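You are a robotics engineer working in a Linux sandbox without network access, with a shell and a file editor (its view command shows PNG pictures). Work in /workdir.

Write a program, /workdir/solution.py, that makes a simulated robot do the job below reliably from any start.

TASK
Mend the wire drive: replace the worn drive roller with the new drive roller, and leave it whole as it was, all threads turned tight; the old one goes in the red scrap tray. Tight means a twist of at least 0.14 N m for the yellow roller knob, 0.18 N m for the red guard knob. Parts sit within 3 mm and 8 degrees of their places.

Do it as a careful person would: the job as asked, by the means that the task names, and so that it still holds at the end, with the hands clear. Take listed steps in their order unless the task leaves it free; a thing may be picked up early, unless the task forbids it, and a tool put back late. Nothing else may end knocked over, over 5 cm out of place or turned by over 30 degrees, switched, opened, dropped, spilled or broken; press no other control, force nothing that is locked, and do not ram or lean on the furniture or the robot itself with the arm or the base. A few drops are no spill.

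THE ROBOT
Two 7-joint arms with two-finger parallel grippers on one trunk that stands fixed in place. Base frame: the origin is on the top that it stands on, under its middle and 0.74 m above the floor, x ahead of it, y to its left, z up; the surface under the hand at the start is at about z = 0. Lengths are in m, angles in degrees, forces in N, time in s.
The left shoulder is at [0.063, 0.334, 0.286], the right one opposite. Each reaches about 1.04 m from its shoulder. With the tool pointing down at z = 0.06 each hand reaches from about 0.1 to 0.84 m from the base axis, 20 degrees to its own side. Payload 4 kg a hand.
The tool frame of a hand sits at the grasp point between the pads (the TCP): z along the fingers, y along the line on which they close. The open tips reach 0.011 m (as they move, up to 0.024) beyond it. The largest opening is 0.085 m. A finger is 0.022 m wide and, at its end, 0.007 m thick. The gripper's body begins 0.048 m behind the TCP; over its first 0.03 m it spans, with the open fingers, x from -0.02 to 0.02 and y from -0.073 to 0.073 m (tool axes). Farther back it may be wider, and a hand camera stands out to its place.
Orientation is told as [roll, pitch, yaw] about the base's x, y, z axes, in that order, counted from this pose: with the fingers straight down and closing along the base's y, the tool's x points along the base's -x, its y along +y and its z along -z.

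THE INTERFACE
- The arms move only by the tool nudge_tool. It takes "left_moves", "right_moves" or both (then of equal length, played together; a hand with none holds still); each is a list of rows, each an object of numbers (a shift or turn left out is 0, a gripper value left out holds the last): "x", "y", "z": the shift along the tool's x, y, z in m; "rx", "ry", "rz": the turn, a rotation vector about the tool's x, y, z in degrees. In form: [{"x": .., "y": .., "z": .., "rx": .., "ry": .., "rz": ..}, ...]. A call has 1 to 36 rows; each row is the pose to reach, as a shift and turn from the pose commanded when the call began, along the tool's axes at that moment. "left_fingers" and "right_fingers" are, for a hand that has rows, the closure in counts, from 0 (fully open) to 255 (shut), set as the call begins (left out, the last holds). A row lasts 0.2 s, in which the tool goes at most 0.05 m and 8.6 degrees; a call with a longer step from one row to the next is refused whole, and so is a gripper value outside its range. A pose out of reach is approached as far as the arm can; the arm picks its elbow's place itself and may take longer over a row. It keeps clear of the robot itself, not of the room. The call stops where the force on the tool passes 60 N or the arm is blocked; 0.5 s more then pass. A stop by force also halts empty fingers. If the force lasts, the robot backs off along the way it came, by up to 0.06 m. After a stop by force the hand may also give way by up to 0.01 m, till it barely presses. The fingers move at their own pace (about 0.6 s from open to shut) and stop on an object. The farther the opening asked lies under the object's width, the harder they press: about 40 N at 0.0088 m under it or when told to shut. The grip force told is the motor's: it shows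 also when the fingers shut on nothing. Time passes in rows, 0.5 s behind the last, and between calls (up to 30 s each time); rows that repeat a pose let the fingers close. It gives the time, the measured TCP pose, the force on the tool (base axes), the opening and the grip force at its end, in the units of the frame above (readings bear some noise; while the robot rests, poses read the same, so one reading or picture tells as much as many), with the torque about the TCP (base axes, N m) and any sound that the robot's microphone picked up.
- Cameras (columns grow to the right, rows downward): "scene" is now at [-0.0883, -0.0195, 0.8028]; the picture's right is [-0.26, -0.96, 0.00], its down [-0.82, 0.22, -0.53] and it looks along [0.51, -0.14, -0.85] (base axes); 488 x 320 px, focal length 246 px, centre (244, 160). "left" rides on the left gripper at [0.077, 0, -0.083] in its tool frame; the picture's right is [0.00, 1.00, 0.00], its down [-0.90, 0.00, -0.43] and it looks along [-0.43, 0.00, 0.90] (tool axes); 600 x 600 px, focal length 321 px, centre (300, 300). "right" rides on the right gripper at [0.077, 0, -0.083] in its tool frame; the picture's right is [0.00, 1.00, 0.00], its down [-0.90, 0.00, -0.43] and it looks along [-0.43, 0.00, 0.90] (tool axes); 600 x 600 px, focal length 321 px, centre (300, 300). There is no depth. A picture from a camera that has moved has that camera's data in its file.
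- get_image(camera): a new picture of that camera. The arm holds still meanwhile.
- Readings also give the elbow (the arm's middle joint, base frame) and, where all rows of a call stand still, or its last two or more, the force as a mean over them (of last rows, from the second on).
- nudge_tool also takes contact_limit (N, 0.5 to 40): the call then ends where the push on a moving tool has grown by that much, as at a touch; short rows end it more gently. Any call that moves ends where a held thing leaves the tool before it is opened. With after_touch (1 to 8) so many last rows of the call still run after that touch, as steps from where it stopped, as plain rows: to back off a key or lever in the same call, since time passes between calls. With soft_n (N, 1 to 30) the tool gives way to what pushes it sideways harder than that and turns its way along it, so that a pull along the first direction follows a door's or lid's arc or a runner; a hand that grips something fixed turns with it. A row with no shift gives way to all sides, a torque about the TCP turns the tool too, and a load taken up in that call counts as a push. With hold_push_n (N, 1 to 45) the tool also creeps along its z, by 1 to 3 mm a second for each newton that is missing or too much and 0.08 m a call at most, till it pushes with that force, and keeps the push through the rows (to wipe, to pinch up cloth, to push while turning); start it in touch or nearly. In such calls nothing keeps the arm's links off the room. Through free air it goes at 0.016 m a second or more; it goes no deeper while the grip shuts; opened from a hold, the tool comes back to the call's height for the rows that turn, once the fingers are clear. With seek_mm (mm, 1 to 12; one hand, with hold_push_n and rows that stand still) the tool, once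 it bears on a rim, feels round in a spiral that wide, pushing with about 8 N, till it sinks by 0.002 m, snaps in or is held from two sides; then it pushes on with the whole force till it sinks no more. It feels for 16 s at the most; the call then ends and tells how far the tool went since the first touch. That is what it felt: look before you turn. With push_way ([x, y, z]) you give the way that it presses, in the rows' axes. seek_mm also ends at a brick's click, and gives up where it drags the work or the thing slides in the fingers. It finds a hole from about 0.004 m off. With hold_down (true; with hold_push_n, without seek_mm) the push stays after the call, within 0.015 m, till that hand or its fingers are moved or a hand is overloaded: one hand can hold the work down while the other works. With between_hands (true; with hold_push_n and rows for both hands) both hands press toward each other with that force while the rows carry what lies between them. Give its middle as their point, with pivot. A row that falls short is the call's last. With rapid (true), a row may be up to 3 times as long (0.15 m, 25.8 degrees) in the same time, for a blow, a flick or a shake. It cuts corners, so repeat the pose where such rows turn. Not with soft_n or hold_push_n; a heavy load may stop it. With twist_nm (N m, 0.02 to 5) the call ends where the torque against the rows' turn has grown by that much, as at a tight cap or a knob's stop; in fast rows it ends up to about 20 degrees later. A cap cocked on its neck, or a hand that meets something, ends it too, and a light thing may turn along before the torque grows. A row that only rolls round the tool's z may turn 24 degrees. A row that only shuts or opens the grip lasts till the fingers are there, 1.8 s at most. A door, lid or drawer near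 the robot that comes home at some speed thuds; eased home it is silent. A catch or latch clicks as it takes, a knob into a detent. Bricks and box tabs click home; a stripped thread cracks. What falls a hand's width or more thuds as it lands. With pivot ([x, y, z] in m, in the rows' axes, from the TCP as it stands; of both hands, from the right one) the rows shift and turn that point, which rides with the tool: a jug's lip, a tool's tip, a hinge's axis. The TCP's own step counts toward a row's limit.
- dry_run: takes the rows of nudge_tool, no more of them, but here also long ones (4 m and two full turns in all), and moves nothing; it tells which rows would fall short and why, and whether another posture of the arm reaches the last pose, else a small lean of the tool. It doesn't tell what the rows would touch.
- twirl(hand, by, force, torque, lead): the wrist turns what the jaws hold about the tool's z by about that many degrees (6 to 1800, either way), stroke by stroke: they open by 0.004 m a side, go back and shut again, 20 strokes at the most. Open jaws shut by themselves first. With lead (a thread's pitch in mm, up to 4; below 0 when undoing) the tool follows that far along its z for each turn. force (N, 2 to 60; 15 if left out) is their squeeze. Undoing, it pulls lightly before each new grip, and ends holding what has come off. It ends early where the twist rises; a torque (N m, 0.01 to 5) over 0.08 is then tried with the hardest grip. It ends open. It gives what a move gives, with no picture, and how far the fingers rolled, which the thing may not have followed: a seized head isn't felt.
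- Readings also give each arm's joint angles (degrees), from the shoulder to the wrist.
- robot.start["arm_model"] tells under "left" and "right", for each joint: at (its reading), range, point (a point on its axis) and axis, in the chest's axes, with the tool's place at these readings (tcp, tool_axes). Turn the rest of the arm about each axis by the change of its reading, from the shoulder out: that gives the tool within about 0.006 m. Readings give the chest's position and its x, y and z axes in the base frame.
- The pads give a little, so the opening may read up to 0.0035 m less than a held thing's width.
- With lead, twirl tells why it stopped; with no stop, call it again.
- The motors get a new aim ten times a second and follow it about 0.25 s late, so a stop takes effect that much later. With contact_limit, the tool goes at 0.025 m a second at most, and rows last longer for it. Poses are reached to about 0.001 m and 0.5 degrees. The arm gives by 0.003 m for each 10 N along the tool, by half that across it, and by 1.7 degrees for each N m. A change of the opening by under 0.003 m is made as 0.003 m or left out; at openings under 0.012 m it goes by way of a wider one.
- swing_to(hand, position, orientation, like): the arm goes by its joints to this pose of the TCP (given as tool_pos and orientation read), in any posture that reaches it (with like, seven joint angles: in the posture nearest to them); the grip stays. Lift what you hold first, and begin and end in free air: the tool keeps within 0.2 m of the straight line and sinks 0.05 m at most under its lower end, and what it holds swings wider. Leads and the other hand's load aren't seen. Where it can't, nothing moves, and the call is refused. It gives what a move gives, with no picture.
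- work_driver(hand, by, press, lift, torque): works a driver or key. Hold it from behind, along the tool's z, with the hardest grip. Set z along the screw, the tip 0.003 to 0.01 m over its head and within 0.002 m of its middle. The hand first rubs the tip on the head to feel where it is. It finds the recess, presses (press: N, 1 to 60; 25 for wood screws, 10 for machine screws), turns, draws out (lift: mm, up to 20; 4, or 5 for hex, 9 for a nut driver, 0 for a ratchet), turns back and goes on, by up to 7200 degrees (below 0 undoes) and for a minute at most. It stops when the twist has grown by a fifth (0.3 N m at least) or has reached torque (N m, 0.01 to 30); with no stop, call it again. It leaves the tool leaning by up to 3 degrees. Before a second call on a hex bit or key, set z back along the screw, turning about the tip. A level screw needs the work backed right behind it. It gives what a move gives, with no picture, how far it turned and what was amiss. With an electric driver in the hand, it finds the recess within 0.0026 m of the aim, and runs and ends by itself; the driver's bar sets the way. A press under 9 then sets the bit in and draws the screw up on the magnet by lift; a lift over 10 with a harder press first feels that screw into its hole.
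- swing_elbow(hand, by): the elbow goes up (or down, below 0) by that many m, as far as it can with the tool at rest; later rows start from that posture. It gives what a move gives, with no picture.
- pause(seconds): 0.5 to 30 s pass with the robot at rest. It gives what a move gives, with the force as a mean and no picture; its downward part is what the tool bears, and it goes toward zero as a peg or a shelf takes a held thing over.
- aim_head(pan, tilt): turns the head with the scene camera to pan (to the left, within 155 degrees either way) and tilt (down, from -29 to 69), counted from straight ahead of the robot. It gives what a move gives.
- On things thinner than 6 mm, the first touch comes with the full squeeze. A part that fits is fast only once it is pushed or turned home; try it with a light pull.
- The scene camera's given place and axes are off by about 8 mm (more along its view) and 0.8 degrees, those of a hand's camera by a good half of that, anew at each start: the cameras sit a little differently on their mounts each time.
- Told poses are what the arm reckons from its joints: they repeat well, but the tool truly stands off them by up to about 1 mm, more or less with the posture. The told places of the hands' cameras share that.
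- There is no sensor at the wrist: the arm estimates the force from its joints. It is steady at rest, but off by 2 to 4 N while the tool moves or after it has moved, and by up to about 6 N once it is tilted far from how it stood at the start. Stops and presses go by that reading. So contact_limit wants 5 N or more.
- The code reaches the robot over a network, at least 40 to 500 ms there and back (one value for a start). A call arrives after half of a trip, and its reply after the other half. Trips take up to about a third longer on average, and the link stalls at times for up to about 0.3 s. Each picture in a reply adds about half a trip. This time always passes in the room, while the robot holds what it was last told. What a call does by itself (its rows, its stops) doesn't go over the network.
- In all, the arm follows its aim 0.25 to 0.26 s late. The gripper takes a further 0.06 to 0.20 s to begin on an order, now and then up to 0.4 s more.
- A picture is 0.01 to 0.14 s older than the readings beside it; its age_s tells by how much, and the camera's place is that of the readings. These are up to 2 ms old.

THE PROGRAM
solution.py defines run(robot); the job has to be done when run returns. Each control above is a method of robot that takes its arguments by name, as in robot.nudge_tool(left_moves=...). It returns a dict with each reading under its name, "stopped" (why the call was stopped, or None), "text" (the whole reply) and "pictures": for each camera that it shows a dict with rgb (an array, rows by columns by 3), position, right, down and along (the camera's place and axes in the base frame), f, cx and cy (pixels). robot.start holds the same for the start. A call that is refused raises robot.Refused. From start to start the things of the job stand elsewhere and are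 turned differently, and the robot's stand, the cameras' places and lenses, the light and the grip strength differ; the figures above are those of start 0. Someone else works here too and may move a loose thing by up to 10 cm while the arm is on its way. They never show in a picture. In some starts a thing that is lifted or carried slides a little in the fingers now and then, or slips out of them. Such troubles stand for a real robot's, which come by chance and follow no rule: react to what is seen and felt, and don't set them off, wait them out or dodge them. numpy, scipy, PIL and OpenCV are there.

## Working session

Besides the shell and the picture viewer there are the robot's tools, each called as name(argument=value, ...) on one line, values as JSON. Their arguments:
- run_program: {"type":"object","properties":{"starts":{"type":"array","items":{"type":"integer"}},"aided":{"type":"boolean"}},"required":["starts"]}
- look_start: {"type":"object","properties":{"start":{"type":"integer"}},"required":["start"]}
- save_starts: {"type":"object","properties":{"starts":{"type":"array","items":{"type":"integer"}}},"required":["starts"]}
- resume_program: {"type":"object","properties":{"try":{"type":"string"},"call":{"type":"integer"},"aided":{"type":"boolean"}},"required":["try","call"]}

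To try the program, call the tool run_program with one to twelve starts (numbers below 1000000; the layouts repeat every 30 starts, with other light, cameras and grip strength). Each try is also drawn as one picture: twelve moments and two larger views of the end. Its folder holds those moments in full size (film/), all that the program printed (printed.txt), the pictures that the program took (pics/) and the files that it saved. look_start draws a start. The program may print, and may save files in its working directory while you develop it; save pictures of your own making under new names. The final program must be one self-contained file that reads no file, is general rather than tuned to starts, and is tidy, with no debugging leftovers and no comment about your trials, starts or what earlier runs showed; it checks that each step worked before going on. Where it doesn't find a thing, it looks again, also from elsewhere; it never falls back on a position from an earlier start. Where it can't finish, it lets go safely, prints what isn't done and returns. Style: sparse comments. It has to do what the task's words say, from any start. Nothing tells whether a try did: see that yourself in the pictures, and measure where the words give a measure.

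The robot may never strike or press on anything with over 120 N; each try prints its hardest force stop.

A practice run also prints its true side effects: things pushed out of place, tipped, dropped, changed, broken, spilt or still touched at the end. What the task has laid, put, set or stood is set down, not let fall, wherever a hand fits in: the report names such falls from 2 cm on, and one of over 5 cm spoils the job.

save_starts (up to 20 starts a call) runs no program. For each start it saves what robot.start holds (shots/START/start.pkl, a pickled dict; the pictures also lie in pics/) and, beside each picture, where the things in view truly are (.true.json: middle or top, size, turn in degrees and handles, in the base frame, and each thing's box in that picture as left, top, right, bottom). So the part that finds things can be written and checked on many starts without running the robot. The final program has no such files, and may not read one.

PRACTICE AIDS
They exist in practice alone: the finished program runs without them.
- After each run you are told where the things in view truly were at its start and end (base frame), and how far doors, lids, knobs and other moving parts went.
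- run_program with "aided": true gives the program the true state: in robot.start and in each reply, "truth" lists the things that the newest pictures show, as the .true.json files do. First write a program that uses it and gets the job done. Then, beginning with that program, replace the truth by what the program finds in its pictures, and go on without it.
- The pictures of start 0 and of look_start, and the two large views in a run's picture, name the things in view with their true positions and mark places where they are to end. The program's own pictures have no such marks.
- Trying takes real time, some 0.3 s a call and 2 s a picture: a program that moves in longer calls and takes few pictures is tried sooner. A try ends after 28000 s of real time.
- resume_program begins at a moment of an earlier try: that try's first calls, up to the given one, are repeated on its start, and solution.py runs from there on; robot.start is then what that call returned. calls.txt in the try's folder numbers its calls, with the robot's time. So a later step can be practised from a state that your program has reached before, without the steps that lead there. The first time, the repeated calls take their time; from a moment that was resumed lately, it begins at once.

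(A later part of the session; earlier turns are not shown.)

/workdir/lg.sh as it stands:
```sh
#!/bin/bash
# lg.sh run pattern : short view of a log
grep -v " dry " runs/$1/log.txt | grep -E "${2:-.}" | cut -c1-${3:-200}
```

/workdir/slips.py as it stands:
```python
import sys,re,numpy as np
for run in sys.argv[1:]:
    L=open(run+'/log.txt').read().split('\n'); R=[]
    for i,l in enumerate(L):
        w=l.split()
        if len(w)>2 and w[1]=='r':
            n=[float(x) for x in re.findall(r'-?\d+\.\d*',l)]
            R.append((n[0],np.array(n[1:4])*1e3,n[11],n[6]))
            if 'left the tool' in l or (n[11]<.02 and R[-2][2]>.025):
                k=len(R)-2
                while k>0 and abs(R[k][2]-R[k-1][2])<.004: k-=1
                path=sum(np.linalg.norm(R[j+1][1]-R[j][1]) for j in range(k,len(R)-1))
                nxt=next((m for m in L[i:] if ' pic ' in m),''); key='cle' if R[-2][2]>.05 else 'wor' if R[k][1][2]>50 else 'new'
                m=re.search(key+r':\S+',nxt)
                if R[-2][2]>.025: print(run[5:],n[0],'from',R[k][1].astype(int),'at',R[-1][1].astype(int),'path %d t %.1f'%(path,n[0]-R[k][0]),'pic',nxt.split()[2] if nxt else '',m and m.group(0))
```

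run_program(starts=[8,4,10], aided=true)

```text
start 8: the program ran to its end; ended at 1868 s after 969 calls; force stops 0; side effects: none; picture: runs/025_start8/film.png
truly, at the start (base frame, m): new drive roller middle [0.39, -0.049, 0.006], turned -178.0 degrees; clear roller guard middle [0.375, -0.165, 0.108], turned -90.0 degrees; yellow roller knob middle [0.375, -0.165, 0.097], turned -90.0 degrees; red guard knob middle [0.375, -0.11, 0.122], turned -90.0 degrees; worn drive roller middle [0.375, -0.165, 0.082], turned -90.0 degrees; red scrap tray top [0.35, -0.39, 0.004], turned -90.0 degrees; drive leaflet middle [0.628, -0.234, 0.133], turned -90.0 degrees; red scrap tray middle [0.35, -0.39, 0.015], turned -90.0 degrees; mains rocker middle [0.445, 0.155, 0.017], turned -110.0 degrees; blue pointer knob middle [0.367, 0.155, 0.011], turned -130.0 degrees; yellow lamp lens middle [0.42, 0.23, 0.019], turned -90.0 degrees; green lamp lens middle [0.375, 0.23, 0.019], turned -90.0 degrees; red cable socket middle [0.29, 0.155, 0.017], turned -90.0 degrees
truly, at the end (base frame, m): new drive roller middle [0.39, -0.049, 0.006], turned -178.0 degrees; clear roller guard middle [0.29, -0.092, 0.006], turned -111.0 degrees; yellow roller knob middle [0.215, -0.048, 0.009], turned -180.0 degrees; red guard knob middle [0.363, 0.052, 0.009], turned -52.0 degrees; worn drive roller middle [0.335, 0.072, 0.006], turned 173.0 degrees; red scrap tray top [0.35, -0.39, 0.004], turned -90.0 degrees; red cable socket middle [0.29, 0.155, 0.017], turned -90.0 degrees; blue pointer knob middle [0.367, 0.155, 0.011], turned -130.0 degrees; mains rocker middle [0.445, 0.155, 0.017], turned -110.0 degrees; panel fuse middle [0.33, 0.23, 0.023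], turned 180.0 degrees; green lamp lens middle [0.375, 0.23, 0.019], turned -90.0 degrees; yellow lamp lens middle [0.42, 0.23, 0.019], turned -90.0 degrees; panel leaflet middle [0.629, 0.415, 0.133], turned -90.0 degrees
  574.0 located the guard [263.54 -83.39   0.  ] 7.994 0.000 False
  610.0 located the guard [289.5  -93.44   3.94] -20.715 0.374 False
  629.7 located the guard [289.34 -93.46   4.65] -20.742 0.525 False
  649.4 located the guard [289.18 -93.47   4.13] -20.759 0.430 False
  669.4 located the guard [289.43 -93.55   4.48] -20.790 0.090 False
  689.1 located the guard [289.35 -93.47   4.41] -20.780 0.404 False
  708.9 located the guard [289.41 -93.48   4.06] -20.755 0.135 False
GAVE UP the guard 10 the hand can't get at the guard
 1806.5 located the worn roller [ 374.42 -166.59   76.  ] 0.206 0.000 True
 1834.8 located the worn roller [ 374.42 -166.59   76.  ] 0.206 0.000 True

start 4: the program ran to its end; ended at 1452 s after 719 calls; force stops 0; side effects: wd worn on the floor; wd worn was dropped, not set down; picture: runs/025_start4/film.png
truly, at the start (base frame, m): new drive roller middle [0.228, -0.032, 0.006], turned 135.0 degrees; clear roller guard middle [0.375, -0.115, 0.108], turned -90.0 degrees; yellow roller knob middle [0.375, -0.115, 0.097], turned -90.0 degrees; red guard knob middle [0.375, -0.06, 0.122], turned -90.0 degrees; worn drive roller middle [0.375, -0.115, 0.082], turned -90.0 degrees; red scrap tray top [0.35, -0.34, 0.004], turned -90.0 degrees; drive leaflet middle [0.567, -0.091, 0.133], turned -78.0 degrees; red scrap tray middle [0.35, -0.34, 0.015], turned -90.0 degrees; mains rocker middle [0.445, 0.205, 0.017], turned -110.0 degrees; blue pointer knob middle [0.367, 0.205, 0.011], turned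 -130.0 degrees; yellow lamp lens middle [0.42, 0.28, 0.019], turned -90.0 degrees; green lamp lens middle [0.375, 0.28, 0.019], turned -90.0 degrees; red cable socket middle [0.29, 0.205, 0.017], turned -90.0 degrees
truly, at the end (base frame, m): new drive roller middle [0.228, -0.032, 0.006], turned 135.0 degrees; clear roller guard middle [0.191, 0.132, 0.006], turned -89.0 degrees; yellow roller knob middle [0.286, -0.084, 0.009], turned 90.0 degrees; red guard knob middle [0.455, 0.109, 0.014], turned 166.0 degrees; worn drive roller middle [-1.575, 0.113, -0.734], turned -75.0 degrees; panel fuse middle [0.33, 0.28, 0.023], turned 180.0 degrees; green lamp lens middle [0.375, 0.28, 0.019], turned -90.0 degrees; yellow lamp lens middle [0.42, 0.28, 0.019], turned -90.0 degrees; red cable socket middle [0.29, 0.205, 0.017], turned -90.0 degrees; blue pointer knob middle [0.367, 0.205, 0.011], turned -130.0 degrees; mains rocker middle [0.445, 0.205, 0.017], turned -110.0 degrees; panel leaflet middle [0.629, 0.465, 0.133], turned -90.0 degrees
  527.7 located the guard [ 374.75 -116.58  102.  ] 0.206 0.000 True
  667.4 located the guard [298.28  -6.42   4.45] 6.226 9.360 False
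 1051.8 located the worn roller [ 374.75 -116.58   76.  ] 0.206 0.000 True
 1104.5 located the worn roller [ 374.75 -116.58   76.  ] 0.206 0.000 True
 1210.1 located the worn roller [323.53 333.06  42.32] -39.575 61.109 False
GAVE UP the worn roller 6 the worn roller wasn't found

start 10: the program ran to its end; ended at 2236 s after 953 calls; force stops 3, the hardest at 110 N; side effects: none; picture: runs/025_start10/film.png
truly, at the start (base frame, m): new drive roller middle [0.192, -0.15, 0.006], turned 137.0 degrees; clear roller guard middle [0.375, -0.165, 0.108], turned -90.0 degrees; yellow roller knob middle [0.375, -0.165, 0.097], turned -90.0 degrees; red guard knob middle [0.375, -0.11, 0.122], turned -90.0 degrees; worn drive roller middle [0.375, -0.165, 0.082], turned -90.0 degrees; red scrap tray top [0.35, -0.39, 0.004], turned -90.0 degrees; drive leaflet middle [0.584, -0.186, 0.133], turned -87.0 degrees; red scrap tray middle [0.35, -0.39, 0.015], turned -90.0 degrees; red cable socket middle [0.29, 0.155, 0.017], turned -90.0 degrees; blue pointer knob middle [0.367, 0.155, 0.011], turned -130.0 degrees; mains rocker middle [0.445, 0.155, 0.017], turned -110.0 degrees
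truly, at the end (base frame, m): new drive roller middle [0.192, -0.15, 0.006], turned 137.0 degrees; clear roller guard middle [0.252, 0.011, 0.006], turned -90.0 degrees; yellow roller knob middle [0.396, 0.069, 0.009], turned 0.0 degrees; red guard knob middle [0.375, -0.015, 0.009], turned -11.0 degrees; worn drive roller middle [0.276, -0.134, 0.006], turned -165.0 degrees; red scrap tray top [0.35, -0.39, 0.004], turned -90.0 degrees; drive leaflet middle [0.584, -0.186, 0.133], turned -87.0 degrees; red scrap tray middle [0.35, -0.39, 0.015], turned -90.0 degrees; red cable socket middle [0.29, 0.155, 0.017], turned -90.0 degrees; panel leaflet middle [0.629, 0.415, 0.133], turned -90.0 degrees; blue pointer knob middle [0.367, 0.155, 0.011], turned -130.0 degrees; mains rocker middle [0.445, 0.155, 0.017], turned -110.0 degrees; green lamp lens middle [0.375, 0.23, 0.019], turned -90.0 degrees; panel fuse middle [0.33, 0.23, 0.023], turned 180.0 degrees; yellow lamp lens middle [0.42, 0.23, 0.019], turned -90.0 degrees
  401.3 located the guard [283.21 -26.83   0.  ] 4.598 0.000 False
  432.9 located the guard [283.17 -26.84   0.  ] 4.657 0.000 False
  563.2 located the guard [ 373.49 -165.15  102.  ] 0.225 0.000 True
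  663.3 located the guard [310.04 -49.92   7.01] -22.165 9.016 False
  720.2 located the guard [250.54   6.64   3.7 ] 0.034 0.475 False
  828.3 located the guard [250.04   9.38   0.  ] -179.639 0.000 False
 1365.4 located the worn roller [ 373.49 -165.15   76.  ] 0.225 0.000 True
 1596.0 located the worn roller [ 373.49 -165.15   76.  ] 0.225 0.000 True
 2016.3 located the worn roller [ 295.79 -140.18    0.  ] -72.662 0.000 False
GAVE UP the worn roller 21 the worn roller sits askew in the fingers
```

```bash
cd /workdir && python slips.py runs/025* | grep -v "path 0 "; grep -h -E "failure:" runs/025*/log.txt | grep -v "failure: slipped" | cut -c1-100 | head -40
```

```text
025_start10 370.4 from [ 375 -165  125] at [305 -66 168] path 497 t 11.6 pic 21 cle:[285,-27,6],-85,0
025_start10 544.2 from [ 375 -165  125] at [ 375 -165  143] path 18 t 1.6 pic 42 cle:[375,-166,108],-90,0
025_start10 644.6 from [ 375 -165  125] at [267 -12 168] path 229 t 6.4 pic 51 cle:[311,-50,10],-112,171
025_start10 1336.8 from [ 375 -165  101] at [ 375 -165  133] path 32 t 2.3 pic 98 wor:[375,-165,82],-90,0)
025_start10 1563.3 from [ 375 -165  100] at [ 374 -165  119] path 18 t 1.6 pic 119 wor:[375,-165,82],-89,0)
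025_start10 1988.0 from [ 375 -165  101] at [ 308 -144  168] path 373 t 12.6 pic 158 wor:[297,-140,6],-162,0)
025_start4 501.3 from [ 375 -115  125] at [ 375 -114  145] path 20 t 1.4 pic 38 cle:[375,-115,108],-90,0
025_start4 651.4 from [ 375 -115  125] at [281   8 168] path 198 t 5.1 pic 53 cle:[298,-5,10],-84,9
025_start4 1027.0 from [ 374 -114  100] at [ 374 -114  131] path 30 t 1.8 pic 80 wor:[375,-115,82],-90,0)
025_start4 1085.0 from [ 375 -114  100] at [ 375 -115  133] path 32 t 2.0 pic 86 wor:[375,-115,82],-90,0)
025_start4 1168.6 from [ 375 -114  101] at [ 390 -271  167] path 223 t 5.2 pic 95 wor:[-1575,113,-734],-75,0)
025_start8 548.1 from [ 375 -165  125] at [ 299 -109  167] path 528 t 9.9 pic 48 cle:[264,-82,6],-82,0
025_start8 594.5 from [264 -81  22] at [264 -81 168] path 145 t 4.1 pic 55 cle:[290,-92,6],-111,180
025_start8 1782.4 from [ 375 -165  101] at [ 375 -165  133] path 31 t 1.8 pic 182 wor:[375,-165,82],-90,0)
025_start8 1816.0 from [ 375 -165  101] at [ 375 -164  133] path 32 t 2.0 pic 185 wor:[375,-165,82],-90,0)
  413.2 failure: the guard isn't seen on the table
  700.6 failure: the guard isn't seen on the table
 1566.5 failure: the arm didn't get there (stopped in row 4 (right hand): the force on the tool pass
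 1568.1 failure: the arm didn't get there (stopped in row 4 (right hand): the force on the tool pass
 1569.8 failure: the arm didn't get there (stopped in row 4 (right hand): the force on the tool pass
 2036.7 failure: the worn roller sits askew in the fingers
 2069.7 failure: the worn roller sits askew in the fingers
 2099.5 failure: the worn roller sits askew in the fingers
 2129.5 failure: the worn roller sits askew in the fingers
 2159.7 failure: the worn roller sits askew in the fingers
 2189.5 failure: the worn roller sits askew in the fingers
 2219.7 failure: the worn roller sits askew in the fingers
 1213.3 failure: the hand can't get at the worn roller
 1265.1 failure: the worn roller wasn't found
 1302.0 failure: the worn roller wasn't found
 1339.2 failure: the worn roller wasn't found
 1376.1 failure: the worn roller wasn't found
 1412.8 failure: the worn roller wasn't found
 1449.6 failure: the worn roller wasn't found
  595.7 failure: the guard slipped out of the fingers
  614.0 failure: the hand can't get at the guard
  633.6 failure: the hand can't get at the guard
  653.4 failure: the hand can't get at the guard
  673.4 failure: the hand can't get at the guard
  693.1 failure: the hand can't get at the guard
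  713.1 failure: the hand can't get at the guard
```

```bash
cd /workdir; ./lg.sh 025_start10 "." 420 | awk '$1>1559 && $1<1580' | cut -c1-400; echo; ./lg.sh 025_start10 "." 200 | awk '$1>1332 && $1<1343'; echo;  ./lg.sh 025_start4 "." 200 | awk '$1>1160 && $1<1172';  ./lg.sh 025_start4 "resting|located" 200 | awk '$1>1160 && $1<1270'
```

```text
 1559.6     r [0.3757, -0.1648, 0.1019] [0.2, 0.0, 0.4] F [0.2, -1.2, 1.9] Tz -0.16 w 0.0508 J (-4 32 -42 119 33 41 120) 
 1561.7     r [0.3752, -0.1654, 0.1007] [0.0, -0.3, 0.5] F [0.2, -1.7, 1.0] Tz -0.25 w 0.04 J (-3 32 -42 120 33 40 120) 
 1563.3     r [0.3749, -0.165, 0.1192] [0.1, -0.3, 0.5] F [0.8, 0.2, -1.8] Tz -0.08 w 0.0056 J (-5 30 -45 118 30 44 122) stopped in row 5 (right hand): the held thing left the tool; the commanded pose is now the measured one
 1564.8     r [0.375, -0.165, 0.1192] [0.1, -0.3, 0.5] F [1.4, -0.4, -1.8] Tz -0.07 w 0.0056 J (-5 30 -45 118 30 44 122) 
 1564.8 SLIP the worn roller slipped out of the fingers
 1564.8 failure: slipped
 1566.5     r [0.3744, -0.1654, 0.1206] [0.5, 0.0, 0.5] F [1.3, 0.5, -1.6] Tz -0.1 w 0.0056 J (-6 30 -45 118 30 44 123) stops so far: 1, the hardest at 68 N | stopped in row 4 (right hand): the force on the tool passed its limit at 68 N (the readings are from after the stop); the commanded pose is now the measured one
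 1566.5 failure: the arm didn't get there (stopped in row 4 (right hand): the force on the tool passed its limit at 68 N (the readings are from after the stop); the commanded pose is now the measured one)
 1568.1     r [0.3744, -0.1655, 0.1209] [0.7, 0.2, 0.5] F [1.7, -0.5, -1.6] Tz -0.14 w 0.0056 J (-6 30 -46 118 30 44 123) stops so far: 2, the hardest at 68 N | stopped in row 4 (right hand): the force on the tool passed its limit at 66 N (the readings are from after the stop); the commanded pose is now the measured one
 1568.1 failure: the arm didn't get there (stopped in row 4 (right hand): the force on the tool passed its limit at 66 N (the readings are from after the stop); the commanded pose is now the measured one)
 1569.8     r [0.3754, -0.1652, 0.1236] [1.2, 0.5, 0.3] F [2.1, -0.6, 6.1] Tz -0.2 w 0.0 J (-8 30 -46 118 29 44 124) stops so far: 3, the hardest at 110 N | stopped in row 4 (right hand): the force on the tool passed its limit at 110 N (the readings are from after the stop); the commanded pose is now the measured one
 1569.8 failure: the arm didn't get there (stopped in row 4 (right hand): the force on the tool passed its limit at 110 N (the readings are from after the stop); the commanded pose is now the measured one)
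 1572.7     r [0.3741, -0.1654, 0.2078] [1.1, 0.6, 0.4] F [0.7, -0.1, -1.5] Tz -0.24 w 0.0 J (-15 22 -55 110 19 58 133) stops so far: 3, the hardest at 110 N
 1574.2     r [0.3742, -0.1648, 0.2602] [1.1, 0.7, 0.4] F [0.1, -0.1, -1.4] Tz -0.31 w 0.0 J (-19 18 -58 104 15 67 137) stops so far: 3, the hardest at 110 N
 1578.0     r [0.3432, -0.165, 0.2802] [-0.2, 0.1, 0.3] F [1.7, -1.0, -1.8] Tz -0.26 w 0.0 J (30 5 0 107 0 69 150) stops so far: 3, the hardest at 110 N
 1579.7     r [0.3434, -0.1651, 0.2798] [-0.2, 0.1, -0.2] F [1.6, -0.9, -2.0] Tz -0.34 w 0.0853 J (30 5 0 107 0 69 150) stops so far: 3, the hardest at 110 N

 1333.0     r [0.3754, -0.165, 0.1018] [0.1, 0.1, 0.2] F [0.5, -1.3, 2.3] Tz -0.17 w 0.0508 J (-13 39 -59 119 46 49 107) 
 1334.5     r [0.3753, -0.1653, 0.101] [-0.1, -0.2, 0.2] F [0.5, -0.6, 0.6] Tz -0.09 w 0.04 J (-12 39 -59 119 46 48 106) 
 1336.8     r [0.3753, -0.1654, 0.1332] [-0.1, -0.3, 0.2] F [0.3, -0.9, -1.9] Tz -0.27 w 0.0 J (-16 36 -63 117 42 53 110) stopped in row 8 (right hand): the held thing left the tool; the commanded pos
 1338.4     r [0.3752, -0.1654, 0.1331] [-0.1, -0.2, 0.2] F [0.4, -0.9, -1.8] Tz -0.27 w 0.0 J (-16 36 -63 117 42 53 110) 
 1338.4 SLIP the worn roller slipped out of the fingers
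 1338.4 failure: slipped
 1341.1     r [0.3748, -0.1657, 0.2099] [-0.1, -0.3, 0.2] F [-0.3, -0.4, -0.1] Tz -0.18 w 0.0 J (-23 30 -72 110 32 64 118) 
 1342.7     r [0.3746, -0.1654, 0.26] [-0.1, -0.3, 0.2] F [1.3, -0.7, -1.7] Tz -0.26 w 0.0 J (-27 26 -77 104 28 72 122) 

 1160.5     r [0.3746, -0.1146, 0.1109] [0.1, 0.1, 0.3] F [-1.3, -0.1, 2.2] Tz 0.1 w 0.0508 J (19 28 -21 114 15 40 132) 
 1162.1     r [0.3756, -0.1148, 0.1017] [0.3, 0.1, 0.4] F [-2.7, -0.2, 4.3] Tz 0.18 w 0.0508 J (19 29 -21 115 15 38 131) 
 1163.4     r [0.375, -0.1148, 0.1012] [0.0, 0.2, 0.3] F [-2.0, 0.3, 2.3] Tz 0.22 w 0.04 J (19 29 -20 115 16 39 131) 
 1165.7     r [0.3752, -0.1149, 0.1329] [0.0, 0.1, 0.3] F [-1.5, 0.2, -1.9] Tz 0.21 w 0.04 J (17 26 -22 113 14 44 133) 
 1166.9     r [0.3754, -0.1146, 0.1675] [0.0, 0.1, 0.3] F [-2.5, -0.4, -1.2] Tz 0.19 w 0.04 J (16 22 -24 110 11 50 135) 
 1168.6     r [0.3902, -0.271, 0.1677] [0.2, 0.1, 0.0] F [-3.4, 2.3, -0.2] Tz 0.27 w 0.0 J (-7 16 -20 118 7 47 162) stopped in row 6 (right hand): the held thing left the tool; the commanded pose is n
 1169.9     r [0.3902, -0.2711, 0.1676] [0.2, 0.1, 0.0] F [-2.3, 3.3, 0.3] Tz 0.29 w 0.0 J (-7 16 -20 118 7 47 162) heard: thud, thud
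 1169.9 SLIP the worn roller slipped out of the fingers
 1169.9 failure: slipped
 1171.7     r [0.3905, -0.2707, 0.2103] [0.2, 0.1, 0.0] F [-1.8, -0.3, -1.0] Tz 0.15 w 0.0 J (-8 12 -21 114 5 55 164) 
 1187.5 resting ((0.370 [ 390.63 -186.89   82.37] -64 87) (0.360 [ 406.46 -183.34   73.44] -28 90) (0.350 [ 389.49 -186.76   83.87] -6 91))
 1210.1 resting ((0.710 [323.53 333.06  42.32] 140 61) (0.600 [289.24 195.94  -8.15] -44 6) (0.520 [179.74 160.29  18.04] 69 68))
 1210.1 located the worn roller [323.53 333.06  42.32] -39.575 61.109 False
 1252.0 resting ((0.500 [386.11 339.29  36.93] -65 98) (0.480 [373.87 339.31  38.01] -81 97) (0.440 [417.03 338.92  34.35] -29 98))
```

```bash
cd /workdir; ls; wc -l src/*.py
```

```text
build.py
cal0.pkl
dev.py
holds.py
kin.py
layouts.txt
lg.sh
lib0.py
lib1.py
margins.py
mont.py
mounts.pkl
mounts2.pkl
pics
runs
shots
slips.py
solution.py
src
src_v015
start0
t1.py
t10.py
t11.py
t12.py
t13.py
t14.py
t15.py
t16.py
t17.py
t2.py
t3.py
t4.py
t5.py
t6.py
t7.py
t8.py
t9.py
troubles.py
v0.py
view
x_drop.py
x_flip.py
x_seat.py
x_stress.py
  470 src/10_vision.py
  117 src/20_arm.py
  605 src/30_job.py
   46 src/90_debug.py
 1238 total
```

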